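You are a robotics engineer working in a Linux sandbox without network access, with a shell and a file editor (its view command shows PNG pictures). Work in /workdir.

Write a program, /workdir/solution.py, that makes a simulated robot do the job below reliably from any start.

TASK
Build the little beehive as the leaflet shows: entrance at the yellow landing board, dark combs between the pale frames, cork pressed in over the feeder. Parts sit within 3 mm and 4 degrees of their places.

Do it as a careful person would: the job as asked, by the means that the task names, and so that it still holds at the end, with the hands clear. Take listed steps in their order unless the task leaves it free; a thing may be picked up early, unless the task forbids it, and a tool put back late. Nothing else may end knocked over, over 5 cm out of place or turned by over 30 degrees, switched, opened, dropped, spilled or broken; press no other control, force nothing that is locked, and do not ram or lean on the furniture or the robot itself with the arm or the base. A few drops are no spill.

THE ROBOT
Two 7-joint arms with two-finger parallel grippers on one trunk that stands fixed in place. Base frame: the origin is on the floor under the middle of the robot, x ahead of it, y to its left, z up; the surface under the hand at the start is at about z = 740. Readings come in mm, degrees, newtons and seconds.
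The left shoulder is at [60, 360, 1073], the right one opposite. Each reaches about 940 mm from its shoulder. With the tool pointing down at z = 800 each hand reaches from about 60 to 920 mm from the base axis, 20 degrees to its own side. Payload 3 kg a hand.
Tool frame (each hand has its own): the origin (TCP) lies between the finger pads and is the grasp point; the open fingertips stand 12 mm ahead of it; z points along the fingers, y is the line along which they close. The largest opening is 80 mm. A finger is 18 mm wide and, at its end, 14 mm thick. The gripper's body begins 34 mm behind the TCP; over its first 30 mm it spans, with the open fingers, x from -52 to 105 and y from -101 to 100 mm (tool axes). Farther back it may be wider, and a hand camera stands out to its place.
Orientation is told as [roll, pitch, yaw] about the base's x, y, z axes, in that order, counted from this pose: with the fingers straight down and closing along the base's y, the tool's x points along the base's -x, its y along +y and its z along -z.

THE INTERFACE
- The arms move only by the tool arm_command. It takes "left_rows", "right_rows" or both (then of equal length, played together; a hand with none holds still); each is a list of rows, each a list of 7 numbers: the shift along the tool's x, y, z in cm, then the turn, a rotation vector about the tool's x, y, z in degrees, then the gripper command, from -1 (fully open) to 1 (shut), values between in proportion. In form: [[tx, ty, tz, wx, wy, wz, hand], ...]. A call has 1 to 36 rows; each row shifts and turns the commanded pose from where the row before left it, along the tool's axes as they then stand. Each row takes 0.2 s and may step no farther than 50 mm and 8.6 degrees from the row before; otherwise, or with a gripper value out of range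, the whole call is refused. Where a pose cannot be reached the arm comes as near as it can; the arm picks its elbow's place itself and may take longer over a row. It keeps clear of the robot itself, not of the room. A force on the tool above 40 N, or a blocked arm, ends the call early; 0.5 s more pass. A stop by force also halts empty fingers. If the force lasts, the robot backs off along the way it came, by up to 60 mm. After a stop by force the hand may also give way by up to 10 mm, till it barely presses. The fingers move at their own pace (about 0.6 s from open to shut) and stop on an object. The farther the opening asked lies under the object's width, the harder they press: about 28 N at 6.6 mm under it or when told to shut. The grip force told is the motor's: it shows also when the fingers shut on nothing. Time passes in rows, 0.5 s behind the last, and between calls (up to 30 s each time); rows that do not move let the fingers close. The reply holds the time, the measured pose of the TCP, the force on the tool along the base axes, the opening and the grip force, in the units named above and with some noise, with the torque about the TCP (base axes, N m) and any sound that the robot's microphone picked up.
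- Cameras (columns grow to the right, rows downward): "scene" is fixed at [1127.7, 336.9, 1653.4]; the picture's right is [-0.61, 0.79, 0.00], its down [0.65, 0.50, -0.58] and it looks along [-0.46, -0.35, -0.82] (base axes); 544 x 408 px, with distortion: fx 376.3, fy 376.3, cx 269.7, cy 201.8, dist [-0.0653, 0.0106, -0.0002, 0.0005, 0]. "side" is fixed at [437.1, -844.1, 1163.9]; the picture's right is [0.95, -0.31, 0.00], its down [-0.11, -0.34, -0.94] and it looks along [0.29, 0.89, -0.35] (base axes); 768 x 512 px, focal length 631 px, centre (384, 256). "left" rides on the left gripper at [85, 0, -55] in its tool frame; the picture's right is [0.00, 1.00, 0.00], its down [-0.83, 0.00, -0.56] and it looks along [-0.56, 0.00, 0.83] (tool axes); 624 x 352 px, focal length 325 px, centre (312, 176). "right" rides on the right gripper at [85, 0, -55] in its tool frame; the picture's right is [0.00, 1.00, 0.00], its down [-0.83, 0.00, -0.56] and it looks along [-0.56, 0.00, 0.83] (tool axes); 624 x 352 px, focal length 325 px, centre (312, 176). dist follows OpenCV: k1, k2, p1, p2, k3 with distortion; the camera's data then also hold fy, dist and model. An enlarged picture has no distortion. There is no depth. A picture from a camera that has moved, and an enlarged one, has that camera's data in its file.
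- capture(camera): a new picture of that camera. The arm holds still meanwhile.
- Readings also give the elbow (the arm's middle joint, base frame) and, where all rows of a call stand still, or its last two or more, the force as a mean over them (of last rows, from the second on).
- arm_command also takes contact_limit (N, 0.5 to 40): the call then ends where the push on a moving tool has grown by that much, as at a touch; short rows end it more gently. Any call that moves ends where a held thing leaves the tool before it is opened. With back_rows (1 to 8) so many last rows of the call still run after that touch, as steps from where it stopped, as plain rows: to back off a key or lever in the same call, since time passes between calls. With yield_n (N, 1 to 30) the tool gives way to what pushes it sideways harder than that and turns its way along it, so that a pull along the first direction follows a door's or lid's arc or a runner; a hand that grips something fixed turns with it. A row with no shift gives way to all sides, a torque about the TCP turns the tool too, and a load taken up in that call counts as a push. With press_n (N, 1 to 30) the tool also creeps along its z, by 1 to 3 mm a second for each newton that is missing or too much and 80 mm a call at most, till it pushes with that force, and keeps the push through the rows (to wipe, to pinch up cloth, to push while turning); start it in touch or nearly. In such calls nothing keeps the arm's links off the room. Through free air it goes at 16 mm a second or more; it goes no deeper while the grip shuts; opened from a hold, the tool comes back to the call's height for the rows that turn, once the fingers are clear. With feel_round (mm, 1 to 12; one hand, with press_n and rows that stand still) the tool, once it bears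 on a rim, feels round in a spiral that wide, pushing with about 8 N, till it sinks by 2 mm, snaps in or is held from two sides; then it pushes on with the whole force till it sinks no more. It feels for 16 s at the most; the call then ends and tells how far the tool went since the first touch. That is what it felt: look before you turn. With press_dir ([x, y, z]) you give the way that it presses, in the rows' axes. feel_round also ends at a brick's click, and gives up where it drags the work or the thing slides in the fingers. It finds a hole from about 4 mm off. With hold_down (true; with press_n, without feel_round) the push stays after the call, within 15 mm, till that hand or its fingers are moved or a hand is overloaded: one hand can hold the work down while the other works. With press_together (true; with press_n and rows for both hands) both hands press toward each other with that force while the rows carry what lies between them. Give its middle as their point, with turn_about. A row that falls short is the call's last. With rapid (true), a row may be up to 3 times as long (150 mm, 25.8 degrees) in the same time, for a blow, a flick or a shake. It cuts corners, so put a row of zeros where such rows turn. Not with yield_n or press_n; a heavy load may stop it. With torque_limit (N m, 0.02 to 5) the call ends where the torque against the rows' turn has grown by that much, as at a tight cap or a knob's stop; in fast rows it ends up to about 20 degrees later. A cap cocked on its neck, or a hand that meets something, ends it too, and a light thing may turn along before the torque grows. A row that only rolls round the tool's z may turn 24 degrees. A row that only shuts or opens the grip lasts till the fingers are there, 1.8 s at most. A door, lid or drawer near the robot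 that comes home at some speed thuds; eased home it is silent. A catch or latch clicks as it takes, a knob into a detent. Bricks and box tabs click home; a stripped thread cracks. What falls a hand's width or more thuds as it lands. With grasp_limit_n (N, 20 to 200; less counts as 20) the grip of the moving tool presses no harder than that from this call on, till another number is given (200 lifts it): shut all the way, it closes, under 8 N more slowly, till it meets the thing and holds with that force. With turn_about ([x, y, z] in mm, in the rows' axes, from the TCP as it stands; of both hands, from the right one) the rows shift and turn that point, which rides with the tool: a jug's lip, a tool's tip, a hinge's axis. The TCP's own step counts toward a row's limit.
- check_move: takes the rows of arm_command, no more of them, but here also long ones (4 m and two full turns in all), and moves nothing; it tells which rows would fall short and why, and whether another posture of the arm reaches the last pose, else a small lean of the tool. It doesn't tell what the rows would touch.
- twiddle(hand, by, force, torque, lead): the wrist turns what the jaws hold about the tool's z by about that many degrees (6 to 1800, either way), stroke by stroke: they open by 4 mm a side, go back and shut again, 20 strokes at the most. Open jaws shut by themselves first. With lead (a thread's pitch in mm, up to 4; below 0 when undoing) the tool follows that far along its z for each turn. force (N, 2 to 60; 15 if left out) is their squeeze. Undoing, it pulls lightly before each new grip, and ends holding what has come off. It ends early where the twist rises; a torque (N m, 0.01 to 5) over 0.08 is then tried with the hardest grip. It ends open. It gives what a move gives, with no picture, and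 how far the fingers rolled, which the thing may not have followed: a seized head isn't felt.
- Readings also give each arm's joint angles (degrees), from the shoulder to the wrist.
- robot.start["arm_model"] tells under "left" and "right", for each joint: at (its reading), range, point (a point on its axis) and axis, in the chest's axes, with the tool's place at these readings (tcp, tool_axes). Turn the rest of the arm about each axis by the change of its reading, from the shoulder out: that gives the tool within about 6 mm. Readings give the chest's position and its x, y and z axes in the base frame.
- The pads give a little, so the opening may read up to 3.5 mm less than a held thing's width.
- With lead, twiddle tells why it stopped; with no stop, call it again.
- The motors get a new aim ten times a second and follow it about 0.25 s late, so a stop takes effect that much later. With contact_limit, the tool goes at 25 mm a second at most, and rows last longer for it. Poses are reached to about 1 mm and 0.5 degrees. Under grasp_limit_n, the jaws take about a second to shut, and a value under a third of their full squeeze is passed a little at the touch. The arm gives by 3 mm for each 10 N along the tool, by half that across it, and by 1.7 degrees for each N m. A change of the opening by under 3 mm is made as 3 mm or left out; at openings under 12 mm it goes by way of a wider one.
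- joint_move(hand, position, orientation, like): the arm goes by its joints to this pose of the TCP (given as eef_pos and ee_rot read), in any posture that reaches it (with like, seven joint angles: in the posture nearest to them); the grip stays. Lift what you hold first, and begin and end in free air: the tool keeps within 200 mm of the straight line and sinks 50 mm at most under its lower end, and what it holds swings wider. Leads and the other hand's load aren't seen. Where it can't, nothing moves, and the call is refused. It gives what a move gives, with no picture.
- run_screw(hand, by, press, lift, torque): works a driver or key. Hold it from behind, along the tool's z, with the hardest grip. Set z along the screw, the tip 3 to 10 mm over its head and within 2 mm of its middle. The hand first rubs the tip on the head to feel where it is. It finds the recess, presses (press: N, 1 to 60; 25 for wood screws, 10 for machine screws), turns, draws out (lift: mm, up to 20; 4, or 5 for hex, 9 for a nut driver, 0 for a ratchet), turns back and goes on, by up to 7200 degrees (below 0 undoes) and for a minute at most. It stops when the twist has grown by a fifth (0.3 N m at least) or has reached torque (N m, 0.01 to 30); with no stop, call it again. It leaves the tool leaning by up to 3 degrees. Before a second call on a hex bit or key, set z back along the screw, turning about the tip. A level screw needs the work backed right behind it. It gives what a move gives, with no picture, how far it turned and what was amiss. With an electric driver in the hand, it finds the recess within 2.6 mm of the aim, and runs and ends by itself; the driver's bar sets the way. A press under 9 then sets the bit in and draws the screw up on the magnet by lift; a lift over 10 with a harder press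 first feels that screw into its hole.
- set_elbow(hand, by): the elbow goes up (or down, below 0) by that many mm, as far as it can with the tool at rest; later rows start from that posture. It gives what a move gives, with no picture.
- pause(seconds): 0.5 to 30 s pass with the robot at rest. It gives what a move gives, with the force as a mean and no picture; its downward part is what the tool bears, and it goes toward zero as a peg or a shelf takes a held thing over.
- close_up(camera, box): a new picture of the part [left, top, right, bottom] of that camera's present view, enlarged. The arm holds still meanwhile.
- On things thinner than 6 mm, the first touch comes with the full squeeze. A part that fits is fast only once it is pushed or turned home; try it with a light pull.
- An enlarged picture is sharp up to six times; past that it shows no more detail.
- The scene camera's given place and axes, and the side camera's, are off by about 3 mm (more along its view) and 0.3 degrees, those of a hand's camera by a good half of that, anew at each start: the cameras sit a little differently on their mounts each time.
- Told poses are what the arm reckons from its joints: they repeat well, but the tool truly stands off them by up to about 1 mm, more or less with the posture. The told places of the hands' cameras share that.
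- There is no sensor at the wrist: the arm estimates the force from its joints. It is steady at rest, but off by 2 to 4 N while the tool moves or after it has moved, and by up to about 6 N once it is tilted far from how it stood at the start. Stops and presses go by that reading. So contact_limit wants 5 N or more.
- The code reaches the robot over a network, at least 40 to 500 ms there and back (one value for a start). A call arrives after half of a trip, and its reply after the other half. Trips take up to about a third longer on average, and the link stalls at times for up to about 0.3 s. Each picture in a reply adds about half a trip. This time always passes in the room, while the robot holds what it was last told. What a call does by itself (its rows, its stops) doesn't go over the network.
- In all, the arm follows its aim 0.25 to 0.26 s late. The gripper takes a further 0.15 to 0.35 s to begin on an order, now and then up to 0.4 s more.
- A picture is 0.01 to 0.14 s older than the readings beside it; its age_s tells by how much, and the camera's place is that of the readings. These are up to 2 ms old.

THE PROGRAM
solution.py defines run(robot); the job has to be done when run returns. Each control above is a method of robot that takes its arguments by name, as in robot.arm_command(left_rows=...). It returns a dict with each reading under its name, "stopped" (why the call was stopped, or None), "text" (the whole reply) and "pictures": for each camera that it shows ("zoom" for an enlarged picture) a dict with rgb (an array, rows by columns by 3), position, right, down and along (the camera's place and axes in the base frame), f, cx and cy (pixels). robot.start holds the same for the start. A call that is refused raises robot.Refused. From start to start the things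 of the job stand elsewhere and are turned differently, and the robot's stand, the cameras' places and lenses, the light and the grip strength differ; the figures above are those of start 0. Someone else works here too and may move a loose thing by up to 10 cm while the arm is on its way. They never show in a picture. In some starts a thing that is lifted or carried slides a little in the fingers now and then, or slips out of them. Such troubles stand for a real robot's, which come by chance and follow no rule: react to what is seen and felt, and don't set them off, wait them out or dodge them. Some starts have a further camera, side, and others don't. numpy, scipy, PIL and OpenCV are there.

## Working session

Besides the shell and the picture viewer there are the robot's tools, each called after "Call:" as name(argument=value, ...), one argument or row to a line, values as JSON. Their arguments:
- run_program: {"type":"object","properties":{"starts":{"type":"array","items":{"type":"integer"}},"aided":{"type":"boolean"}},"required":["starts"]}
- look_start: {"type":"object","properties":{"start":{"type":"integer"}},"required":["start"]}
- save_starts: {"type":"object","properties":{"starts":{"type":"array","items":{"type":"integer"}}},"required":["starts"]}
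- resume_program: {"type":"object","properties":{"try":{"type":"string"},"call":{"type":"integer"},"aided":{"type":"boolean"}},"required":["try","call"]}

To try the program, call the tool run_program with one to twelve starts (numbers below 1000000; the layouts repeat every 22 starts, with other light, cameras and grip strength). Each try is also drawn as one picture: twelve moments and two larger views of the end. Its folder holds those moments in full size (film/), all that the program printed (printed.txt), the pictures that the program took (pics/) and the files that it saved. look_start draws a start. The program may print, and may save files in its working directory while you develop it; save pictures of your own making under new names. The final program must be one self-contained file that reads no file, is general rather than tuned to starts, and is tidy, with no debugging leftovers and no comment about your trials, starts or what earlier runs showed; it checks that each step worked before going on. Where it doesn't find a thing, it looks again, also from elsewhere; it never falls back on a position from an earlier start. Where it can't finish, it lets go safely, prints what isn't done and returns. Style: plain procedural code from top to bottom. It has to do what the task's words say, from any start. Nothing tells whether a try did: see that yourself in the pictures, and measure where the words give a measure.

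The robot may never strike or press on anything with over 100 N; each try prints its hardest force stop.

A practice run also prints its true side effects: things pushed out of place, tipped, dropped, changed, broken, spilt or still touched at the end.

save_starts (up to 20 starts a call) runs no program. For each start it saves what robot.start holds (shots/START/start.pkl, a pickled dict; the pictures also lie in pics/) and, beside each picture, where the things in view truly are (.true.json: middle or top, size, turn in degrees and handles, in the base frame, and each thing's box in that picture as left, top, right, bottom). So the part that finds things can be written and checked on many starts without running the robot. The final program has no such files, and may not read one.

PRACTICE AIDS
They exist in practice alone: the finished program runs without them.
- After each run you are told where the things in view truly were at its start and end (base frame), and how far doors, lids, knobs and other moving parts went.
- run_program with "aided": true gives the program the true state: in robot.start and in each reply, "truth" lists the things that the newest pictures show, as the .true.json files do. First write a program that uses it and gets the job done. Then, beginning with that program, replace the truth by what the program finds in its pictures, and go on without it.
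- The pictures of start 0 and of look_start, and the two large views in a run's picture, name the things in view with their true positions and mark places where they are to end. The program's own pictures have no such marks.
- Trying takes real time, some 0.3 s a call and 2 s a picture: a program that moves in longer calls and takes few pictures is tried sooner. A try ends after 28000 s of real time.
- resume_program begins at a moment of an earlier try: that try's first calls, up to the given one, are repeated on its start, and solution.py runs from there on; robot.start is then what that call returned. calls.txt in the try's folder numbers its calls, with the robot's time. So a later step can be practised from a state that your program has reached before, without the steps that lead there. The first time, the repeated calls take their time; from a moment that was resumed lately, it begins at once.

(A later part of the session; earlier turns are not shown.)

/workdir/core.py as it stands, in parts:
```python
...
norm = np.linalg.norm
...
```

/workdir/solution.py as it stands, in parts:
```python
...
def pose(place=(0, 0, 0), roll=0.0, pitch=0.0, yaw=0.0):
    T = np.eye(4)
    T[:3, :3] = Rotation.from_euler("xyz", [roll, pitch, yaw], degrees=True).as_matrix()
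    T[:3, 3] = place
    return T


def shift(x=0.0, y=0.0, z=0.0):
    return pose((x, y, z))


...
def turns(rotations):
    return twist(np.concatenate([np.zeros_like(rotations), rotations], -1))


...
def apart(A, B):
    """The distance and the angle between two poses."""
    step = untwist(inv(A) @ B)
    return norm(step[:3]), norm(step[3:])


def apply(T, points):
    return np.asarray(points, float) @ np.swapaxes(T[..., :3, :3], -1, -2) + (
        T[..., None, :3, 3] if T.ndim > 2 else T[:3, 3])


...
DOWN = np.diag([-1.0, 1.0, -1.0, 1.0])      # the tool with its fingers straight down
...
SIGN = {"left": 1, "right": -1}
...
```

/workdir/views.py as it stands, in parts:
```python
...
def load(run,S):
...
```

View /workdir/runs/027_start66/film.png

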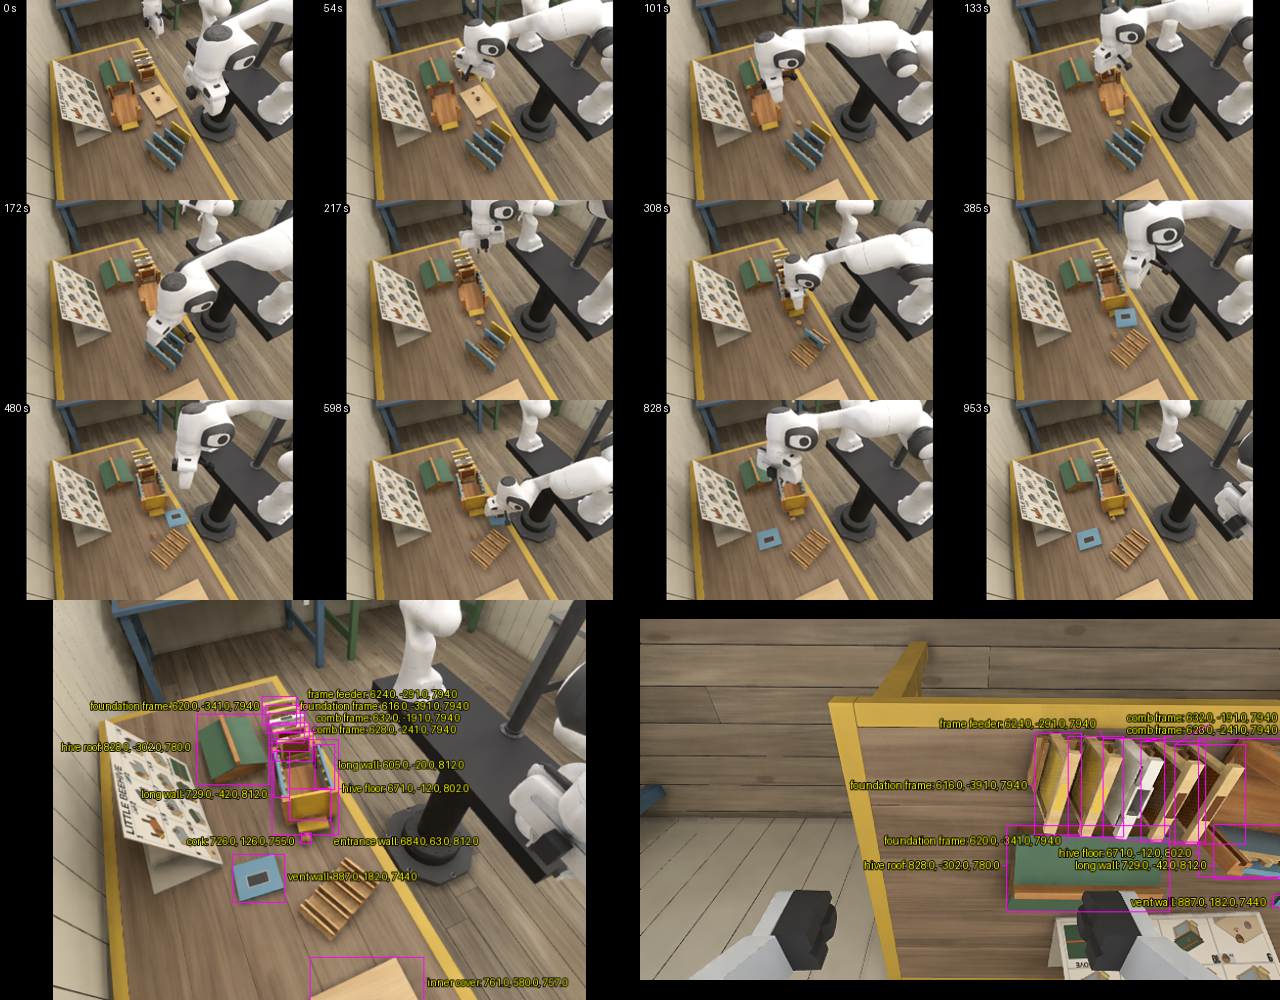

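```bash
cd /workdir && grep -v option runs/027_start66/printed.txt | sed -n '160,215p' | cut -c1-220; echo ......; sed -n '300,335p;440,500p' runs/027_start66/printed.txt | grep -v option | cut -c1-220
```

```text
#140 seat entrance wall 0.60
#140 STEP vent wall
  #141 t317.3 l n14 [685.4 304.8 980.6  -0.8  -0.  -65.6] err [ 0.3 -0.2 -0.6  0.2  0.   0.1] F [1.  0.  0.1] w 24.9 
#142 confirm vent wall [685.4 307.  855.    0.   -0.  114.7] 1.00 [685.9 304.8 855.    0.    0.  114.5]
  #143 t319.6 l n7 [684.9 307.2 887.3  -0.1   0.  -65.5] err [ 0.4 -0.3 -0.3  0.1 -0.   0.2] F [ 0.8 -0.1  0.3] w 24.9 
#144 confirm vent wall [685.2 306.7 854.9   0.    0.  114.6] 0.96 [685.4 307.  855.    0.    0.  114.7]
  #145 t322.7 l n8 [684.9 307.3 837.3  -0.2   0.  -65.6] err [ 0.7 -0.  -0.3  0.2  0.   0.2] F [0.4 0.5 0.1] w 24.9 
  #146 t323.9 l n1 [684.9 307.2 837.4  -0.1   0.  -65.1] err [ 0.6 -0.1 -0.4  0.1 -0.  -0.3] F [ 0.6 -1.3  1.2] w 9.0 
  #147 t325.2 l n4 [684.6 307.  864.7  -0.2   0.  -65. ] err [ 0.5 -0.4  0.3  0.2 -0.  -0.4] F [ 0.7 -0.8  1.7] w 7.8 
  #148 t327.2 l n7 [685.  307.2 980.1  -0.2   0.  -65. ] err [ 0.5  0.  -0.1  0.2 -0.  -0.4] F [ 0.1 -0.1 -1. ] w 7.8 
  #149 t329.4 l n17 [ 668.6  101.5 1000.3    0.1    0.3  -38.7] err [ 21.3 226.4  -8.4  -0.2   0.3  28.8] F [ 0.8 -1.1 -0.8] w 0.0 stopped in row 8 (left hand): the held thing left the tool; the commanded pose i heard: t
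Setback: the vent wall slipped out of the fingers
#149 RECOVER vent wall
  #150 t330.3 l n2 [ 668.6  101.  1000.2   -0.     0.3  -38.8] err [-0.3 -0.4  0.1  0.1 -0.   0.1] F [ 1.  -0.1  1.8] w 0.0 
  #151 t331.1 r n1 [ 501.3 -318.8 1145.6    0.3  -35.1   59.6] err [ 0.1  0.2  0.1 -0.  -0.1  0.2] F [ 0.9 -0.1 -0.3] w 80.1 
  #152 t333.4 r n0 [ 470.5 -520.2 1129.8   -0.1   -0.1    0.1] err [-0.5 -0.2  0.2  0.1 -0.1 -0.1] F [-0.6  0.1  0.5] w 80.1 
#152 joints [  5.  -22.9 -23.3 131.8  -9.5  69.6 -13.3]
  #153 t334.4 r n2 [ 470.5 -520.  1129.9   -0.1   -0.1    0.2] err [-0.5  0.   0.1  0.1 -0.1 -0.2] F [-0.5 -0.1  0.6] w 80.1 
  #154 t339.4 l n18 [ 732.2  177.5 1084.1    0.1   -2.8 -129.8] err [-0.   0.1  0.1 -0.1  0.2 -0.2] F [ 0.2  0.  -0.1] w 80.1 
  #156 t343.7 l n18 [ 653.8  119.1 1099.7   -0.1   10.8  -50.2] err [ 0.4 -0.  -0.5  0.1 -0.2  0.2] F [ 1.1 -0.7  2.2] w 80.1 
  #158 t348.4 l n20 [ 553.3   21.1 1067.3   -0.1  -10.8   35.1] err [ 0.2  0.1  0.2  0.1  0.2 -0.1] F [ 0.1 -1.  -0.5] w 80.1 
#159 hive left [667.4 -30.6 739.8  -0.   -0.  -99.9] 0.81
#159 locate vent wall [656.2  84.5 774.6 -73.9   2.5 161.9] 0.89 
#159 proper inf -178.34
#159 makeshift 0 260
#159 slide [672.7 133.5 777.8 180.    0.   90. ] [621.5 180.5 777.8 180.    0.   87.9] 69.51 170.74
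  #160 t356.5 l n1 [ 553.4   21.3 1090.7   -0.1  -10.8   35.1] err [-0.2  0.2 -0.7  0.1  0.1 -0.1] F [-0.1  0.3  0.6] w 39.9 
  #161 t360.4 l n0 [ 672.6  133.5 1090.5    0.1    0.1  -89.9] err [ 0.  -0.1 -0.5 -0.1  0.1 -0.1] F [-0.4  0.6  0. ] w 39.9 
#161 joints [-28.6  31.   61.8  90.6 -28.1  75.3 -52.9]
  #162 t363.4 l n12 [672.9 133.4 802.8   0.2   0.1 -89.8] err [-0.1  0.2  0.  -0.2  0.1 -0.2] F [-0.4  0.7  0.8] w 39.9 
  #163 t365.0 l n4 [672.4 133.5 781.7   0.1   0.1 -89.8] err [ 0.  -0.3  0.1 -0.1  0.1 -0.2] F [ 1.8  0.8 -0.4] w 39.9 
  #164 t372.4 l n34 [623.1 179.3 770.2   0.3  -0.3 -92. ] err [-1.1  1.6 11.6 -0.3 -0.3 -0.1] F [2.7 0.2 7.4] w 39.9 
  #165 t374.2 l n6 [621.  180.6 805.8  -0.1  -0.1 -92.1] err [ 0.1 -0.5 16.   0.1 -0.1  0. ] F [0.3 0.1 1.2] w 39.9 
  #166 t377.3 l n13 [621.1 180.4 980.1  -0.1  -0.2 -92.1] err [-0.2  0.1 -0.1  0.  -0.1  0. ] F [0.8 0.7 0.3] w 39.9 
  #167 t380.9 l n12 [ 685.4  254.9 1084.4   -0.1   -2.8 -130.1] err [ 0.1  0.5 -0.2  0.1  0.2  0.1] F [1.4 0.1 1.5] w 80.1 
  #169 t385.2 l n18 [ 607.1  196.4 1099.    -0.    11.   -50.2] err [-0.3  0.2  0.1 -0.  -0.   0.2] F [2.  0.5 0.1] w 80.1 
  #171 t390.0 l n20 [ 506.3   99.1 1068.    -0.2  -11.2   34.9] err [-0.4  0.3 -0.4  0.2 -0.2  0.1] F [ 0.5 -0.4  0.1] w 80.1 
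#172 locate vent wall [641.3 100.4 770.5 -75.8   1.6 164.6] 0.88 
#172 proper inf -190.77
#172 makeshift 0 260
#172 slide [655.3 150.5 775.1 180.    0.   90. ] [605.6 170.9 775.1 180.    0.   70.6] 63.58 143.04
  #173 t398.1 l n1 [ 505.8   98.5 1089.9   -0.2  -11.2   34.9] err [ 0.6  0.  -0.   0.2 -0.1  0.1] F [ 1.1 -1.2  0. ] w 39.9 
  #174 t401.4 l n0 [ 655.4  150.8 1089.9    0.     0.1  -90.2] err [ 0.3  0.1  0.1 -0.   0.1  0.2] F [0.5 0.1 1.2] w 39.9 
#174 joints [-33.2  25.5  62.4  96.7 -23.7  72.3 -55.8]
  #175 t404.4 l n12 [655.6 150.2 800.4   0.    0.1 -90.1] err [-0.3  0.3 -0.3 -0.   0.1  0.1] F [ 0.9 -0.6  1.3] w 39.9 
  #176 t406.0 l n5 [654.7 150.7 779.1   0.    0.1 -90. ] err [ 0.2 -0.6  0.   0.   0.1 -0. ] F [ 0.4 -0.2  1.4] w 39.9 
  #177 t412.8 l n31 [ 606.9  171.7  772.7    0.7   -0.1 -108.9] err [ 1.2  1.   6.4 -0.7 -0.1 -0.5] F [ 1.9  3.4 10.1] w 39.9 
  #178 t414.5 l n6 [ 605.2  171.2  808.8    0.2    0.  -109.4] err [ 0.2 -0.4 10.3 -0.2 -0.   0. ] F [ 0.7 -0.1  0.3] w 39.9 
  #179 t417.7 l n13 [ 605.9  171.3  980.     0.2    0.  -109.4] err [ 0.3  0.6  0.   0.  -0.  -0. ] F [0.  1.  0.3] w 39.9 
  #180 t420.9 l n10 [ 669.9  246.2 1084.    -0.1   -3.1 -129.8] err [ 1.1  0.6  0.2  0.1 -0.1 -0.2] F [-0.5 -0.4  0.8] w 80.1 
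  #182 t425.2 l n18 [ 591.6  187.  1098.9   -0.2   11.   -50.2] err [-0.8  0.7  0.1  0.2  0.   0.2] F [1.3 0.9 0.9] w 80.1 
  #184 t429.9 l n20 [ 490.1   89.8 1067.2    0.2  -10.9   34.9] err [-0.3  0.3  0.4 -0.2  0.1  0.1] F [-0.6 -0.9  1.1] w 80.1 
#185 locate vent wall [626.2 100.9 770.6 -74.8   0.1 174.2] 0.91 
#185 proper inf -189.34
#185 makeshift 0 260
#185 slide [631.4 152.5 774.  180.    0.   90. ] [590.1 189.6 774.  180.    0.   57.2] 65.01 138.96
......
#198 proper inf -190.27
#198 makeshift 0 260
#198 slide [597.  181.4 761.1 180.    0.  150. ] [ 562.5  170.   761.1 -180.     0.    68.8] 93.96 93.96
  #199 t477.6 l n1 [ 485.4  108.3 1090.7    0.   -11.    34.8] err [-0.5 -0.  -0.6  0.   0.   0.1] F [-0.5  0.8 -0.4] w 39.9 
  #200 t479.7 l n0 [ 596.9  181.3 1089.9   -0.     0.1  -30.3] err [ 0.1 -0.1  0.1 -0.   0.1  0.3] F [-0.8 -1.2 -0.4] w 39.9 
#200 joints [ -6.    2.6  24.8 112.7  -1.2  65.  -11. ]
  #201 t482.7 l n12 [597.1 181.7 785.8   0.    0.  -30.1] err [0.1 0.3 0.3 0.  0.  0.1] F [ 0.3 -0.1  1.3] w 39.9 
  #202 t484.3 l n4 [596.8 181.7 765.2   0.    0.  -30.1] err [ 0.3  0.2 -0.1  0.   0.   0.1] F [-0.1 -1.3  0.8] w 39.9 
  #203 t492.1 l n36 [582.7 177.2 761.2   0.   -0.4 -73.7] err [-0.7  1.5  3.9 -0.  -0.4 -0.3] F [ 2.7 -2.2  9.4] w 39.9 
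  #204 t497.4 l n24 [ 563.8  169.7  761.1    0.     0.  -111.2] err [0.2 1.3 4.  0.  0.  0. ] F [-0.6  1.1 11.2] w 39.9 
  #205 t499.2 l n6 [ 562.5  170.   797.6    0.     0.  -111.2] err [-0.   0.   7.5  0.   0.   0. ] F [-0.8 -0.8  1.6] w 39.9 
  #206 t502.6 l n14 [ 562.9  170.1  980.4    0.     0.  -111.2] err [ 0.2  0.3 -0.4  0.   0.  -0. ] F [-0.2 -0.8  1.2] w 39.9 
  #207 t504.3 l n6 [ 562.6  169.7 1090.     0.     0.  -111.2] err [-0.2  0.2  0.   0.   0.  -0. ] F [-0.9  0.4  0.3] w 80.1 
  #208 t507.7 l n0 [ 663.3  244.7 1090.    -0.1   -3.  -130. ] err [-1.1  0.5  0.1  0.1 -0.  -0. ] F [-1.  -0.1  1.2] w 80.1 
#208 joints [-53.9  61.1  96.9  95.9 -57.5  93.1 -85.3]
  #209 t509.4 l n2 [ 663.6  246.2 1084.    -0.1   -3.  -130. ] err [ 0.2 -0.3  0.2  0.1 -0.  -0. ] F [-0.2  0.1  0.4] w 80.1 
  #211 t513.8 l n18 [ 585.6  187.  1099.1    0.1   10.9  -49.9] err [-0.2 -0.1  0.  -0.1 -0.1 -0.1] F [ 0.3 -1.   1. ] w 80.1 
  #213 t518.5 l n20 [ 484.3   90.1 1068.    -0.2  -10.7   34.9] err [ 0.1  0.9 -0.5  0.2  0.3  0.1] F [-1.1  0.   1.3] w 80.1 
#259 locate vent wall [550.5 122.2 744.9 -89.7   0.4 158.5] 0.93 
#259 proper inf -99.45
#259 makeshift 15 259.52 [ 46.6   0.  -12.5 180.  -60.  180. ] 9 [ 606.1  478.8  827.1 -127.5    0.   159.6]
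  #260 t667.0 l n1 [ 484.2   89.9 1090.5   -0.1  -10.8   34.9] err [ 0.3  0.8 -0.6  0.1  0.1  0.1] F [ 0.  -0.3  1.5] w 24.9 
  #261 t672.0 l n0 [ 620.2  144.4 1050.3  -90.1   -0.1   98.6] err [-0.1 -0.3  0.2  0.1 -0.1  0.1] F [-2.6 -1.  -1.3] w 24.9 
#261 joints [  29.3    4.4    1.5  137.8 -133.9   61.9 -116.4]
#262 reach every row is in reach
  #263 t676.1 l n17 [466.9 144.6 744.6 -90.1   0.   98.7] err [-0.3 -0.1 -0.2  0.1 -0.2  0. ] F [-2.2 -3.   0.6] w 24.9 
#264 reach every row is in reach
  #265 t677.7 l n5 [492.3 148.1 744.7 -90.1  -0.1  98.7] err [-0.1 -0.2  0.4  0.1 -0.2  0.1] F [-2.5 -1.2  0.6] w 24.9 
  #266 t679.9 l n8 [511.7 150.9 744.6 -90.1   0.   98.7] err [-0.  -0.2  0.3  0.1 -0.2  0. ] F [-2.1 -2.8 -1.5] w 24.9 
  #267 t681.0 l n1 [511.6 150.8 744.6 -90.    0.   98.7] err [ 0.1 -0.2  0.2 -0.  -0.2  0. ] F [-2.2 -2.8 -1.6] w 9.0 
  #268 t682.4 l n4 [511.4 151.1 772.2 -90.    0.   98.7] err [-0.2  0.2  0.  -0.  -0.2  0. ] F [-1.6 -1.2  0.4] w 9.0 
  #269 t687.0 l n20 [ 620.2  150.6 1049.9  -89.9   -0.1   98.3] err [ 0.3  0.1  0.2 -0.1  0.2  0.1] F [-3.4 -2.5 -1.2] w 9.0 
  #270 t687.9 l n2 [ 620.1  150.7 1049.9  -89.9   -0.1   98.3] err [ 0.2  0.1  0.1 -0.1  0.2  0.1] F [-3.3 -2.5 -1.3] w 9.0 
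#271 refused it found no way there; nothing moved
Setback: the left arm found no posture for its way
  #272 t688.9 l n2 [ 620.1  150.7 1049.9  -89.9   -0.1   98.3] err [ 0.2  0.1  0.1 -0.1  0.2  0.1] F [-3.3 -2.5 -1.3] w 9.0 
#273 refused it found no way there; nothing moved
Setback: the left arm found no posture for its way
  #274 t690.0 l n2 [ 620.1  150.6 1049.9  -89.9   -0.1   98.3] err [ 0.3  0.1  0.1 -0.1  0.2  0.1] F [-3.4 -2.6 -1.4] w 9.0 
#275 refused it found no way there; nothing moved
Setback: the left arm found no posture for its way
  #276 t691.0 l n2 [ 620.1  150.7 1049.9  -89.9   -0.1   98.3] err [ 0.2  0.1  0.1 -0.1  0.2  0.1] F [-3.4 -2.6 -1.3] w 9.0 
#277 refused it found no way there; nothing moved
Setback: the left arm found no posture for its way
  #278 t692.1 l n2 [ 620.1  150.6 1049.9  -89.9   -0.1   98.3] err [ 0.3  0.1  0.1 -0.1  0.2  0.1] F [-3.3 -2.6 -1.4] w 9.0 
#279 refused it found no way there; nothing moved
Setback: the left arm found no posture for its way
  #280 t693.3 l n3 [ 620.1  150.7 1049.9  -89.9   -0.1   98.3] err [ 0.2  0.1  0.1 -0.1  0.2  0.1] F [-3.3 -2.6 -1.4] w 9.0 
  #281 t695.0 l n2 [ 620.2  150.6 1050.7  -89.9   -0.1   98.3] err [ 0.3 -0.7  0.2 -0.1  0.2  0.1] F [-3.3 -3.3 -0.8] w 80.1  heard: thud, thud
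  #282 t698.9 l n0 [ 619.7  150.9 1090.1   -0.1    0.   -45. ] err [ 0.2 -0.2 -0.1  0.1 -0.  -0. ] F [-0.1  0.2  1.6] w 80.1 
#282 joints [ -2.3   8.5  24.1 105.7  -3.7  66.7 -21.9]
  #283 t702.8 l n17 [ 742.3  246.3 1084.5   -0.2   -3.  -129.8] err [ 0.1  0.5 -0.3  0.2 -0.  -0.2] F [ 0.4 -0.7  2.5] w 80.1 
  #285 t707.1 l n18 [ 663.5  188.  1099.3   -0.1   11.   -50.2] err [ 0.2 -0.1 -0.1  0.1  0.   0.2] F [ 0.4 -0.1  1.6] w 80.1 
  #287 t711.9 l n20 [ 563.1   90.  1067.8   -0.4  -11.    35. ] err [ 0.  -0.  -0.3  0.4 -0.  -0. ] F [-0.5  0.4  1.5] w 80.1 
#288 locate vent wall [891.8 234.6 744.6 -89.8  -0.2  -4.6] 0.85 
  #289 t723.8 l n28 [ 801.8  275.3 1085.     0.    -2.9 -129.9] err [-0.3 -0.4 -0.8 -0.   0.1 -0.1] F [-0.6 -0.7  0.5] w 80.1 
  #291 t728.1 l n18 [ 758.5  222.4 1099.6   -0.1   11.1  -50.1] err [ 0.9 -0.4 -0.3  0.1  0.1  0.1] F [-0.2  0.6  1.8] w 80.1 
  #293 t732.8 l n20 [ 773.1  102.2 1068.    -0.1  -11.2   35.1] err [-0.7  0.1 -0.4  0.1 -0.2 -0.1] F [-0.9 -0.5  2. ] w 80.1 
```

```bash
cd /workdir && sed -n '198,215p;259,285p' runs/027_start66/calls.txt | cut -c1-200; cat tile.py; ls runs/027_start66/pics | wc -l
```

```text
198 469.1 s capture
199 477.6 s arm_command
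200 479.7 s joint_move
201 482.7 s arm_command
202 484.3 s arm_command
203 492.1 s arm_command
204 497.4 s arm_command
205 499.2 s arm_command
206 502.6 s arm_command
207 504.3 s arm_command
208 507.7 s joint_move
209 509.4 s arm_command
210 509.5 s capture
211 513.8 s arm_command
212 513.8 s capture
213 518.5 s arm_command
214 518.5 s capture
215 527.0 s arm_command
259 658.5 s capture
260 667.0 s arm_command
261 672.0 s joint_move
262 672.1 s check_move
263 676.1 s arm_command
264 676.1 s check_move
265 677.7 s arm_command
266 679.9 s arm_command
267 681.0 s arm_command
268 682.4 s arm_command
269 687.0 s arm_command
270 687.9 s arm_command
271 688.9 s arm_command
272 690.0 s arm_command
273 691.0 s arm_command
274 692.1 s arm_command
275 693.3 s arm_command
276 695.0 s arm_command
277 698.9 s joint_move
278 702.8 s arm_command
279 702.9 s capture
280 707.1 s arm_command
281 707.2 s capture
282 711.9 s arm_command
283 711.9 s capture
284 723.8 s arm_command
285 723.9 s capture
import sys,cv2,numpy as np,glob
# tile.py RUN out cols scale id...
run,out,cols,scale=sys.argv[1],sys.argv[2],int(sys.argv[3]),float(sys.argv[4])
ims=[]
for i in sys.argv[5:]:
    f=sorted(glob.glob(f'runs/{run}/pics/{int(i):03d}_*.png'))[0]
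    im=cv2.imread(f); im=cv2.resize(im,(int(624*scale),int(352*scale)),interpolation=cv2.INTER_CUBIC)
    cv2.putText(im,f.split('/')[-1][:-4],(5,16),0,0.5,(0,0,255),1); ims.append(im)
while len(ims)%cols: ims.append(np.zeros_like(ims[0]))
cv2.imwrite(f'v/{out}.png',np.vstack([np.hstack(ims[k:k+cols]) for k in range(0,len(ims),cols)]))
220
```

```bash
cd /workdir && sed -n '524,540p' runs/027_start66/printed.txt | grep -v option | cut -c1-220; cat exp/drag.py exp/horiz2.py; for r in 021 022 023 024; do echo == $r; cut -c1-200 runs/${r}_start47/printed.txt | head -40; done
```

```text
#295 reach left hand would fall short: row 7, 8, 9, 10, 11, 12, 13, 14, 15 (row 7: the arm is stretched; short by 10.0 mm and 12.0 degrees; another posture of the arm reaches the last pose)
Setback: the left arm would fall short
#296 reach every row is in reach
  #297 t745.7 l n27 [606.5 478.9 857.  -52.6   0.  -20.5] err [-0.4  0.2 -0.1  0.1  0.1  0.1] F [ 0.3 -0.2  3.9] w 39.9 
  #298 t747.1 l n4 [606.6 479.  835.4 -52.6   0.  -20.5] err [-0.5 -0.  -0.4  0.1  0.1  0.1] F [ 1.  -0.4  4.7] w 39.9 
  #299 t750.1 l n12 [605.7 478.9 818.9 -52.6   0.  -20.5] err [0.4 0.1 0.2 0.1 0.1 0.1] F [ 0.8 -0.4  4.6] w 39.9 
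  #300 t751.1 l n2 [605.7 478.9 819.  -52.6   0.  -20.5] err [0.  0.7 0.5 0.  0.  0. ] F [ 0.8 -0.4  4.7] w 39.9 
  #301 t752.2 l n1 [605.7 478.8 819.9 -52.6   0.  -20.5] err [-0.  -0.1  0.1  0.   0.   0. ] F [-0.4  0.   3.3] w 56.1 
  #302 t753.4 l n3 [613.2 502.  837.9 -52.6   0.  -20.5] err [ 1.1  0.4 -0.2  0.   0.   0. ] F [-0.1 -0.5  3. ] w 56.1 
  #303 t754.6 l n3 [619.8 516.  849.3 -52.6   0.  -20.5] err [-0.2  0.8  0.6  0.   0.   0. ] F [ 0.9 -1.6  2.3] w 56.1 
  #304 t757.4 l n11 [618.9 516.  979.6 -52.6   0.  -20.5] err [0.6 0.1 0.5 0.  0.  0. ] F [ 0.9 -0.9  2.4] w 56.1 
  #305 t763.9 l n27 [ 663.6  506.2 1083.6    0.1   -2.7 -130.1] err [ 0.2 -0.2  0.6 -0.1  0.3  0.1] F [-0.2 -1.3  1.8] w 80.1 
  #307 t768.2 l n18 [ 585.5  447.4 1099.1   -0.1   10.9  -49.9] err [ 0.1  0.1  0.1  0.1 -0.1 -0.1] F [0.7 0.4 2.2] w 80.1 
  #309 t773.0 l n20 [ 484.5  350.2 1067.9    0.2  -11.1   35. ] err [-0.1  0.9 -0.4 -0.2 -0.1 -0. ] F [0.6 0.9 1.2] w 80.1 
def _run(robot):
    begin(robot)
    s = "left"
    t = truth(robot, "entrance wall", s)
    T = pose((652, 569, 749 + 12), yaw=0) @ DOWN
    hands[s]["grip"] = -1.0
    travel(robot, s, shift(z=10) @ T, 900)
    move(robot, s, shift(z=-4) @ T, step=2, rest=3)
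    truth(robot, "entrance wall", s)
    move(robot, s, shift(x=30) @ hands[s]["aim"], step=5, rest=0)
    truth(robot, "entrance wall", s)
    A = hands[s]["aim"]
    follow(robot, s, [A @ pose(yaw=a) for a in range(3, 46, 3)])
    truth(robot, "entrance wall", s)
    move(robot, s, shift(z=-8) @ hands[s]["aim"], step=2, rest=3)
    move(robot, s, shift(x=-40) @ hands[s]["aim"], step=5, rest=3)
    truth(robot, "entrance wall", s)
    A = hands[s]["aim"]
    follow(robot, s, [A @ pose(yaw=-a) for a in range(3, 46, 3)])
    truth(robot, "entrance wall", s)
    move(robot, s, shift(z=40) @ hands[s]["aim"], step=10, rest=3)
    T = pose((780, 560, 740 + 12), yaw=0) @ DOWN
    travel(robot, s, shift(z=10) @ T, 800)
    move(robot, s, shift(z=-10) @ T, step=2, rest=3)
    move(robot, s, shift(y=40) @ hands[s]["aim"], step=3, rest=3)
    move(robot, s, shift(y=-60) @ hands[s]["aim"], step=3, rest=3)
    move(robot, s, shift(z=40) @ hands[s]["aim"], step=10, rest=3)
def jm(robot, side, T, like=None):
    turn = Rotation.from_matrix((T @ DOWN)[:3, :3]).as_euler("xyz", degrees=True)
    try:
        kw = {} if like is None else {"like": like}
        reply = note(robot.joint_move(hand=side, position=T[:3, 3].tolist(), orientation=turn.tolist(), **kw))
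        hands[side]["aim"] = T
        print("   t", reply["time"], "joints", hands[side]["joints"], "elbow", reply[side + "_elbow"], reply["stopped"])
        return True
    except robot.Refused as e:
        print("   refused", e)


def rows_to(side, stops):
    rows, A = [], hands[side]["aim"]
    for B in stops:
        step = untwist(inv(A) @ B); A = B
        rows.append([*map(float, step[:3] / 10), *map(float, step[3:]), hands[side]["grip"]])
    return rows


def _run(robot):
    for side in SIGN:
        hands[side] = {"mount": np.zeros(6), "grip": -1.0, "holds": None}
    note(robot.start)
    for hand in hands.values():
        hand["aim"], hand["posture"] = hand["tool"], hand["joints"].tolist()
    stand_back(robot, "left"); stand_back(robot, "right")
    for s, ys in (("left", (190, 330, 450)), ("right", (-580, -200))):
      for cam in (-90, 90):
        for y in ys:
            print("===", s, "cam", cam, "y", y)
            H = lambda x, z, yaw=0, dy=0: pose((x, y + dy, z), yaw=yaw) @ pose(pitch=-90) @ pose(yaw=cam) @ DOWN
            if jm(robot, s, H(620, 1050), hands[s]["posture"]):
                for yaw in (0, -20, 20):
                    print("   ", yaw, robot.check_move(**{s + "_rows": rows_to(s, [H(480, 900, yaw), H(470, 745, yaw), H(512, 745, yaw), H(512, 800, yaw), H(620, 980, yaw), H(620, 1050)])})["text"][:200])
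                jm(robot, s, pose((600, y, 1080), yaw=-60 * SIGN[s]) @ DOWN, hands[s]["posture"])
      stand_back(robot, s)
== 021
TRUTH [{'name': 'entrance wall', 'centre': [652.0, 569.0, 744.0], 'size': [117.0, 9.0, 105.0], 'yaw': -90.0, 'tilt': 90, 'foot_top_z': [740.0, 749.0]}]
  #2 t52.1 l n18 [615.1 525.7 772.6   0.    0.   45.1] err [ 0.2 -0.3  0.6  0.   0.  -0.1] F [ 0.5 -0.2 -0.6] w 79.8 
  #3 t54.4 l n7 [615.  525.8 752.8   0.    0.   45.1] err [ 0.2 -0.1  0.4  0.   0.  -0.1] F [-0.5 -1.7  1.3] w 79.8 
  #4 t60.2 l n8 [614.9 525.7 752.8   0.    0.   45.1] err [ 0.4 -0.1  0.4  0.   0.  -0.1] F [-0.7 -1.8  1.1] w 0.0 
TRUTH [{'name': 'entrance wall', 'centre': [674.0, 592.0, 744.0], 'size': [117.0, 9.0, 105.0], 'yaw': -90.0, 'tilt': 90, 'foot_top_z': [740.0, 749.0]}]
  #6 t62.7 l n4 [615.4 525.5 767.5   0.    0.   45.1] err [ 0.2 -0.6  0.7  0.   0.  -0.1] F [-0.4 -2.1  1. ] w 0.0 
TRUTH [{'name': 'entrance wall', 'centre': [674.0, 592.0, 744.0], 'size': [117.0, 9.0, 105.0], 'yaw': -90.0, 'tilt': 90, 'foot_top_z': [740.0, 749.0]}]
  #8 t65.0 l n4 [615.4 525.6 783.1   0.    0.   45.1] err [ 0.1 -0.6  0.1  0.   0.  -0.1] F [-0.5 -1.2 -0.5] w 0.0 
TRUTH [{'name': 'entrance wall', 'centre': [674.0, 592.0, 744.0], 'size': [117.0, 9.0, 105.0], 'yaw': -90.0, 'tilt': 90, 'foot_top_z': [740.0, 749.0]}]
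  #10 t67.5 l n4 [615.3 525.7 797.5   0.    0.   45.1] err [ 0.1 -0.4  0.7  0.   0.  -0.1] F [ 0.4 -1.  -1.1] w 0.0 
TRUTH [{'name': 'entrance wall', 'centre': [674.0, 592.0, 744.0], 'size': [117.0, 9.0, 105.0], 'yaw': -90.0, 'tilt': 90, 'foot_top_z': [740.0, 749.0]}]
                                                                                                                                                                                                        
== 022
TRUTH [{'name': 'entrance wall', 'centre': [652.0, 569.0, 744.0], 'size': [117.0, 9.0, 105.0], 'yaw': -90.0, 'tilt': 90, 'foot_top_z': [740.0, 749.0]}]
  #2 t49.9 l n9 [652.1 568.1 771.1   0.1   0.2   0. ] err [-0.1 -0.9 -0.1 -0.1  0.2  0. ] F [ 0.1 -0.7 -0.7] w 79.8 
  #3 t53.1 l n11 [653.1 568.7 761.4  -0.   -0.1  -0.1] err [-1.1 -0.3 -4.4  0.  -0.1  0.1] F [-1.3 -1.3  9.3] w 80.0 
TRUTH [{'name': 'entrance wall', 'centre': [653.0, 570.0, 744.0], 'size': [117.0, 9.0, 105.0], 'yaw': -90.0, 'tilt': 90, 'foot_top_z': [740.0, 749.0]}]
  #5 t56.0 l n6 [682.5 570.1 761.4   0.    0.   -0.1] err [-0.5  1.1 -4.4 -0.  -0.   0.1] F [-4.3 -2.1 10.3] w 80.0 
TRUTH [{'name': 'entrance wall', 'centre': [682.0, 571.0, 744.0], 'size': [117.0, 9.0, 105.0], 'yaw': -90.0, 'tilt': 90, 'foot_top_z': [740.0, 749.0]}]
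  #7 t60.6 l n15 [684.4 568.8 761.2   0.   -0.3 -44.5] err [-1.8  1.6 -4.2 -0.  -0.3 -0.5] F [ 0.5 -2.3  7.2] w 79.8 
TRUTH [{'name': 'entrance wall', 'centre': [683.0, 573.0, 744.0], 'size': [117.0, 9.0, 105.0], 'yaw': -130.0, 'tilt': 90, 'foot_top_z': [740.0, 749.0]}]
  #9 t63.6 l n7 [684.4 568.8 761.2   0.   -0.2 -44.5] err [ -1.8   1.6 -12.2  -0.   -0.2  -0.5] F [-7.2 -4.4 23.2] w 79.8 
  #10 t67.0 l n12 [647.1 569.5 761.4   0.   -0.3 -45. ] err [ -3.3   4.  -12.4  -0.   -0.3  -0. ] F [ 0.8 -1.4 23. ] w 79.5 
TRUTH [{'name': 'entrance wall', 'centre': [646.0, 573.0, 744.0], 'size': [117.0, 9.0, 105.0], 'yaw': -130.0, 'tilt': 90, 'foot_top_z': [740.0, 749.0]}]
  #12 t71.6 l n15 [646.7 569.8 761.3  -0.   -0.7  -0.8] err [ -4.7   0.8 -12.3   0.   -0.7   0.8] F [ 1.7 -0.1 24.2] w 79.5 
TRUTH [{'name': 'entrance wall', 'centre': [643.0, 572.0, 744.0], 'size': [117.0, 9.0, 105.0], 'yaw': -86.0, 'tilt': 90, 'foot_top_z': [740.0, 749.0]}]
  #14 t74.8 l n8 [642.9 568.5 788.5   0.   -0.3   0. ] err [-0.9 -0.5  0.5 -0.  -0.3 -0. ] F [ 0.2 -0.6  0.2] w 79.8 
  #15 t77.9 l n10 [781.  559.6 761.3  -0.1   0.    0. ] err [-1.  -0.4  0.7  0.1  0.   0. ] F [-0.9 -0.4  0. ] w 79.8 
  #16 t81.4 l n13 [780.9 559.6 752.3   0.    0.    0.1] err [ -0.9  -0.4 -10.3  -0.   -0.   -0.1] F [-11.5  -3.7  21.1] w 79.8 
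  #17 t83.2 l n17 [781.6 564.7 752.4   0.    0.    0.1] err [ -1.6 -35.3 -10.4  -0.   -0.   -0.1] F [-2.5 -1.6  4.7] w 79.5 stopped in row 4 (left hand): the force on the tool passed its limit at 40 N
  #18 t89.0 l n24 [781.9 502.7 752.6   0.    0.    0. ] err [-0.3 -2.  -0.2  0.   0.   0.1] F [-2.5 -1.4  3.9] w 79.8 
  #19 t91.4 l n7 [782.3 503.3 791.9  -0.1  -0.1  -0. ] err [-0.7 -1.4  0.5  0.1 -0.1  0.1] F [ 0.5 -1.6 -0.5] w 79.8 
                                                                                                                                                                                                        
== 023
=== cam -90 y 570
  #1 t51.2 l n19 [519.7 569.9 999.7   0.3   0.1 -90.2] err [-0.1 -0.3  0.3 -0.3  0.1  0.2] F [ 1.1 -2.   1.4] w 59.8 
left hand would fall short: row 1, 2, 3 (row 1: joint 5, 7 at its end (1 is at the shoulder); short by 19.0 mm and 15.0 degrees; another posture of the arm reaches the last pose)
  #3 t57.4 l n0 [469.6 570.  849.9  90.1   0.1 -90. ] err [ 0.  -0.1 -0.4 -0.1 -0.   0.1] F [-0.9  3.5  3.4] w 59.8 
   joints [-93.7  35.9  40.3 152.1 123.1  71.7  77.2] elbow [98.0, 598.9, 1291.9]
  #4 t61.5 l n16 [512.2 570.1 745.   90.1   0.1 -90. ] err [ 0.1  0.   0.2 -0.1 -0.   0.1] F [0.7 1.9 1.9] w 59.8 
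True [-83.3  58.6  31.6 135.4 120.3  70.8  69. ]
  #6 t67.5 l n21 [470.2 569.8 949.8  90.1   0.1 -90. ] err [-0.2 -0.2  0.2 -0.1 -0.   0.1] F [-0.3  3.1  2.2] w 59.8 
True [-100.7    5.7   55.9  161.1  133.5   75.8   97.8]
  #7 t74.1 l n0 [ 520.2  570.  1049.9    0.1    0.1  -90.2] err [ 0.   0.2  0.1 -0.1  0.1  0.2] F [-0.4 -0.3  1.3] w 59.8 
   joints [ 77.9 -82.6 -69.  122.  -72.3 103.3 -66.8] elbow [71.1, 679.1, 1143.0]
=== cam -90 y 380
  #8 t75.2 l n1 [ 519.8  570.2 1090.4    0.3    0.   -90.1] err [ 0.2 -0.2 -0.4 -0.3 -0.   0.1] F [-0.6  0.1  1.2] w 59.8 
  #9 t77.2 l n0 [ 520.   379.5 1090.     0.1    0.2  -90.2] err [-0.5  0.   0.  -0.1  0.2  0.2] F [-0.5 -2.6 -1.8] w 59.8 
  #10 t79.6 l n7 [519.9 380.  999.8   0.1   0.1 -90.2] err [ 0.  -0.1  0.2 -0.1  0.1  0.2] F [-0.2 -0.9  1.2] w 59.8 
left hand would fall short: row 1, 2, 3 (row 1: joint 2, 5 at its end (1 is at the shoulder); short by 33.0 mm and 26.0 degrees; another posture of the arm reaches the last pose)
  #12 t86.6 l n0 [470.1 380.1 850.4  90.2   0.1 -90. ] err [ 0.1  0.4  0.1 -0.2 -0.   0.1] F [-0.9  2.4  2.9] w 59.8 
   joints [-105.7   71.8   51.3  161.4  130.8   62.3   33.3] elbow [36.2, 682.0, 1123.0]
  #13 t90.8 l n16 [511.8 379.9 745.3  90.2   0.2 -90. ] err [-0.1  0.3 -0.2 -0.2 -0.   0.2] F [-1.8  3.4  2.6] w 59.8 
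True [-92.7  85.2  41.2 143.4 123.3  64.7  34.6]
  #15 t96.6 l n21 [469.5 380.  950.3  89.8   0.1 -90. ] err [ 0.   0.3 -0.5  0.2  0.   0.1] F [-1.   4.3  2.3] w 59.8 
True [-119.9   66.8   74.6  169.9  148.8   53.9   32.1]
  #16 t103.2 l n0 [ 519.5  379.5 1050.4   -0.1   -0.2  -90.1] err [-0.5 -0.5 -0.4  0.1 -0.2  0.1] F [1.  0.3 0.4] w 59.8 
   joints [ 72.4 -39.  -67.1 134.3 -38.3  68.5 -63. ] elbow [79.9, 549.1, 1339.1]
=== cam -90 y 200
  #17 t104.3 l n1 [ 520.   380.4 1090.3   -0.1   -0.2  -90.1] err [ 0.4  0.  -0.3  0.1 -0.2  0.1] F [-0.5 -2.8 -0.5] w 59.8 
  #18 t106.0 l n0 [ 520.   200.  1090.6   -0.2    0.   -90.1] err [ 0.   0.  -0.6  0.2  0.   0.1] F [-0.2 -0.6  0.9] w 59.8 
  #19 t108.4 l n7 [520.5 200.1 999.5  -0.2  -0.2 -90.1] err [ 0.1  0.5  0.5  0.2 -0.2  0.1] F [ 0.6 -0.3 -0.5] w 59.8 
every row is in reach
  #21 t113.9 l n0 [469.6 200.1 850.5  89.9  -0.1 -89.9] err [ 0.1  0.5 -0.4  0.1  0.1 -0.1] F [0.  3.5 2.2] w 59.8 
   joints [  83.    31.9  -35.9  157.6 -130.6   78.6  105. ] elbow [135.0, 144.2, 1306.0]
  #22 t118.0 l n16 [511.9 200.3 744.8  89.9  -0.1 -89.8] err [ 0.3 -0.2 -0.1  0.1  0.2 -0.1] F [0.3 2.5 3.3] w 59.8 
True [  73.3   55.8  -27.1  140.2 -127.5   78.9  113.2]
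  #24 t123.9 l n21 [470.1 199.7 949.9  89.9  -0.1 -89.8] err [-0.3 -0.1  0.1  0.1  0.2 -0.1] F [-1.2  3.7  2.3] w 59.8 
True [  84.5   -1.1  -48.7  166.8 -143.3   79.1   81.1]
  #25 t128.1 l n0 [ 519.9  199.7 1050.2    0.2    0.1  -90. ] err [-0.3 -0.1 -0.2 -0.2  0.1  0. ] F [-0.2 -0.5 -1. ] w 59.8 
   joints [ 91.4 -25.1 -67.3 131.  -26.6  61.8 -50.6] elbow [139.0, 463.0, 1373.1]
=== cam 90 y 570
  #26 t129.3 l n1 [ 519.9  199.6 1090.2    0.    -0.1  -90. ] err [-0.4 -0.1 -0.2  0.  -0.1  0. ] F [ 0.  -0.8 -0.3] w 59.8 
  #27 t133.2 l n0 [ 520.4  570.2 1090.3   -0.3    0.1   59.9] err [-0.4 -0.2 -0.3  0.3  0.1  0.1] F [-0.5 -1.   0.5] w 59.8 
== 024
  #1 t3.6 l n14 [ 470.2  520.2 1129.6    0.     0.     0. ] err [-0.2  0.2  0.4  0.   0.   0. ] F [-0.8 -1.5  0. ] w 80.0 
  #2 t7.6 r n15 [ 470.5 -520.  1130.8    0.     0.     0. ] err [-0.5  0.  -0.8  0.   0.   0. ] F [-1.4  1.  -1.1] w 80.0 
=== left cam -90 y 190
   t 12.1 joints [  20.3    0.2    2.3  142.6 -152.3   56.3   73.9] elbow [137.1, 327.8, 1388.9] None
    0 every row is in reach
    -20 left hand would fall short: row 5, 6 (row 5: joint 5, 7 at its end (1 is at the shoulder); short by 107.0 mm and 1.0 degrees; another posture of the arm reaches the last pose)
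    20 every row is in reach
   t 18.2 joints [-37.9   5.   56.8 113.7  -4.7  63.6 -39.2] elbow [160.1, 350.0, 1383.9] None
=== left cam -90 y 330
   refused it found no way there; nothing moved
=== left cam -90 y 450
   t 23.8 joints [ 68.8 -19.9 -82.1 145.1 163.8  49.2  80.5] elbow [101.0, 480.0, 1374.1] None
    0 every row is in reach
    -20 every row is in reach
    20 left hand would fall short: row 1, 6 (row 1: joint 5 at its end (1 is at the shoulder); short by 201.0 mm and 20.0 degrees; another posture of the arm reaches the last pose)
   t 30.3 joints [  3.4  -0.3 -12.9 117.4   0.2  63.1 -69.6] elbow [139.9, 373.9, 1389.0] None
=== left cam 90 y 190
   t 35.1 joints [  18.1   -0.1    4.3  142.5 -152.6   55.5 -106.3] elbow [136.0, 329.1, 1389.1] None
    0 every row is in reach
    -20 left hand would fall short: row 6 (row 6: joint 2, 5 at its end (1 is at the shoulder); short by 70.0 mm and 19.0 degrees; another posture of the arm reaches the last pose)
    20 every row is in reach
   t 41.1 joints [-40.1   5.4  59.1 113.6  -5.4  63.7 -38.7] elbow [161.0, 352.0, 1384.0] None
=== left cam 90 y 330
   refused it found no way there; nothing moved
=== left cam 90 y 450
   t 46.9 joints [ 68.4 -19.6 -81.8 145.1 163.8  49.1 -99.2] elbow [101.0, 477.9, 1375.1] None
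    0 every row is in reach
    -20 every row is in reach
    20 left hand would fall short: row 1, 6 (row 1: joint 5 at its end (1 is at the shoulder); short by 201.0 mm and 20.0 degrees; another posture of the arm reaches the last pose)
   t 53.3 joints [  8.9  -0.5 -18.3 117.8  -0.2  62.5 -69.4] elbow [139.1, 373.9, 1390.0] None
  #23 t57.1 l n14 [ 470.   520.6 1130.5   -0.    -0.1   -0.1] err [ 0.   0.6 -0.5  0.  -0.1  0.1] F [ 1.8 -0.7  1.3] w 80.0 
=== right cam -90 y -580
   t 61.9 joints [-15.3   3.1 -13.  138.9 145.6  57.4 -69.3] elbow [148.9, -404.0, 1384.0] None
    0 every row is in reach
    -20 right hand would fall short: row 5 (row 5: joint 5 at its end (1 is at the shoulder); short by 5.0 mm and 0.0 degrees; another posture of the arm reaches the last pose)
    20 every row is in reach
   t 69.6 joints [ 93.2 -81.5 -69.  103.8 -76.  108.  -39.2] elbow [154.0, -663.1, 1149.0] None
=== right cam -90 y -200
   t 74.0 joints [  25.3   -0.6   -4.   143.2 -153.9   55.5 -105.6] elbow [134.1, -331.1, 1390.2] None
    0 every row is in reach
```

```bash
cd /workdir && python3 -c "
import pickle,json
s,log=pickle.load(open('runs/027_start66/replies.pkl','rb'))
print([k for k in s])
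print(json.dumps(s['arm_model'],default=lambda a:a.tolist())[:3000])
print(log[270][1]); print(log[260][1]['text']); print(log[148][1]['text'])
"
```

```text
['stopped', 'text', 'time', 'left_eef_pos', 'left_ee_rot', 'left_contact_force', 'left_wrist_torque', 'left_gripper_width', 'left_grip_force', 'left_joint angles', 'left_elbow', 'right_eef_pos', 'right_ee_rot', 'right_contact_force', 'right_wrist_torque', 'right_gripper_width', 'right_grip_force', 'right_joint angles', 'right_elbow', 'chest position', 'chest axes', 'arm_model']
{"left": {"at": [3.71, -1.4, 2.63, 119.04, 0.09, 62.38, 6.33], "range": [[-164.0, 164.0], [-99.0, 99.0], [-164.0, 164.0], [6.0, 174.0], [-164.0, 164.0], [-33.0, 179.0], [-209.0, 119.0]], "point": [[60.0, 360.0, 0.0], [60.0, 360.0, 0.0], [52.3, 360.5, 315.9], [134.3, 351.4, 317.9], [510.4, 309.7, 212.9], [510.4, 309.7, 212.9], [597.8, 300.0, 105.9]], "axis": [[0.0, 0.0, -1.0], [0.0647, 0.9979, 0.0], [0.0244, -0.0016, -0.9997], [0.1105, 0.9939, 0.0011], [-0.8806, 0.0974, 0.4638], [0.1097, 0.994, -0.0003], [0.0003, 0.0003, 1.0]], "slides": [false, false, false, false, false, false, false], "tcp": [597.8, 300.0, 5.9], "tool_axes": [[-1.0, -0.0005, 0.0003], [-0.0005, 1.0, -0.0003], [-0.0003, -0.0003, -1.0]]}, "right": {"at": [10.48, -1.73, 6.4, 119.13, 0.2, 62.63, 16.79], "range": [[-164.0, 164.0], [-99.0, 99.0], [-164.0, 164.0], [6.0, 174.0], [-164.0, 164.0], [-33.0, 179.0], [-209.0, 119.0]], "point": [[60.0, -360.0, 0.0], [60.0, -360.0, 0.0], [50.6, -361.7, 315.9], [129.5, -337.8, 318.3], [492.2, -228.1, 214.8], [492.2, -228.1, 214.8], [576.4, -202.8, 107.7]], "axis": [[0.0, 0.0, 1.0], [-0.1818, 0.9833, 0.0], [-0.0297, -0.0055, 0.9995], [-0.2903, 0.9569, -0.0034], [0.85, 0.2562, -0.4604], [-0.2888, 0.9574, -0.0002], [-0.0006, -0.0004, -1.0]], "slides":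 [false, false, false, false, false, false, false], "tcp": [576.3, -202.8, 7.7], "tool_axes": [[-1.0, 0.0001, 0.0006], [0.0001, 1.0, -0.0004], [-0.0006, -0.0004, -1.0]]}}
{'refused': 'it found no way there; nothing moved', 'pictures': {}}
time: 672.0
left_eef_pos: [620.2, 144.4, 1050.3]
left_ee_rot: [-90.1, -0.1, 98.6]
left_contact_force: [-2.6, -1.0, -1.3]
left_wrist_torque: [-0.07, -0.06, 0.35]
left_gripper_width: 24.9
left_grip_force: 0.0
left_joint angles: [29.3, 4.4, 1.5, 137.8, -133.9, 61.9, -116.4]
left_elbow: [152.2, 305.9, 1382.1]
right_eef_pos: [469.7, -520.2, 1129.8]
right_ee_rot: [-0.1, -0.1, 0.1]
right_contact_force: [-0.5, -0.3, 0.1]
right_wrist_torque: [0.12, 0.0, 0.1]
right_gripper_width: 80.1
right_grip_force: 0.1
right_joint angles: [4.7, -23.0, -23.0, 131.9, -9.5, 69.6, -13.5]
right_elbow: [8.9, -397.0, 1394.1]
chest position: [-0.0, -0.1, 1073.1]
chest axes: [[1.0, 0.0, 0.0001], [0.0, 1.0, 0.0], [-0.0001, 0.0, 1.0]]
time: 329.4
left_eef_pos: [668.6, 101.5, 1000.3]
left_ee_rot: [0.1, 0.3, -38.7]
left_contact_force: [0.8, -1.1, -0.8]
left_wrist_torque: [-0.03, 0.15, 0.13]
left_gripper_width: 0.0
left_grip_force: 29.2
left_joint angles: [-15.3, 31.4, 46.0, 96.0, -24.9, 63.6, -0.7]
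left_elbow: [281.1, 359.0, 1313.1]
right_eef_pos: [501.2, -318.7, 1145.7]
right_ee_rot: [0.2, -35.1, 59.6]
right_contact_force: [1.1, -0.3, -0.1]
right_wrist_torque: [0.32, 0.29, 0.01]
right_gripper_width: 80.1
right_grip_force: 0.1
right_joint angles: [60.9, -55.5, -55.8, 144.4, -22.8, 49.3, -37.8]
right_elbow: [4.9, -597.9, 1289.9]
left joints allow a turn about the tool's z of: [220.0, -130.0]
chest position: [0.1, 0.2, 1073.1]
chest axes: [[1.0, -0.0001, 0.0], [0.0001, 1.0, -0.0003], [0.0, 0.0003, 1.0]]
heard: thud
stopped in row 8 (left hand): the held thing left the tool; the commanded pose is now the measured one
```

```bash
cd /workdir
cat > kin.py <<'E'
import numpy as np, pickle, time
from numpy.linalg import inv, norm
import solution as S
from solution import *
def set_arms(start):
    chest=np.eye(4); chest[:3,:3]=np.transpose(start["chest axes"]); chest[:3,3]=start["chest position"]
    for side in SIGN:
        m=start["arm_model"][side]
        tool=np.eye(4); tool[:3,:3]=np.transpose(m["tool_axes"]); tool[:3,3]=m["tcp"]
        axes=np.array(m["axis"])@chest[:3,:3].T
        ARMS[side]={"at":np.array(m["at"]),"range":np.transpose(m["range"]),"points":apply(chest,m["point"]),"axes":axes/norm(axes,axis=1,keepdims=True),"tool":chest@tool}
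ARMS={}
def forward(side,joints):
    arm=ARMS[side]; T=np.tile(np.eye(4),(len(joints),1,1)); lines=[]
    for point,axis,angle in zip(arm["points"],arm["axes"],(joints-arm["at"]).T):
        lines.append((T[:,:3,:3]@point+T[:,:3,3],T[:,:3,:3]@axis))
        T=T@shift(*point)@turns(angle[:,None]*axis)@shift(*-point)
    T=T@arm["tool"]
    J=np.stack([np.c_[np.radians(np.cross(axis,T[:,:3,3]-point)),axis] for point,axis in lines],-1)
    return T,J
if __name__=='__main__':
    s,log=pickle.load(open('runs/027_start66/replies.pkl','rb')); set_arms(s)
    for side in SIGN:
        R=[r for n,r in log if side+'_eef_pos' in r]
        q=np.array([r[side+'_joint angles'] for r in R]); P=np.array([pose(r[side+'_eef_pos'],*r[side+'_ee_rot'])@DOWN for r in R])
        t=time.time(); T,J=forward(side,q); print(time.time()-t)
        e=np.array([apart(a,b) for a,b in zip(T,P)]); print(side,e.max(0),e.mean(0)); print(q.min(0),q.max(0))
E
python3 kin.py
```

```text
0.0012791156768798828
left [1.41247338 0.15884915] [0.63638578 0.08201821]
[ -77.1  -36.   -48.7   37.4 -135.    19.1 -141.8] [ 81.9  69.  118.8 147.7  34.8 100.4 119.1]
0.00116729736328125
right [1.12270025 0.17295341] [0.46485012 0.0830692 ]
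[  -6.2  -57.   -55.9   80.8  -23.    38.3 -107.7] [ 61.   32.1   9.5 165.3   9.5  85.7  86.9]
```

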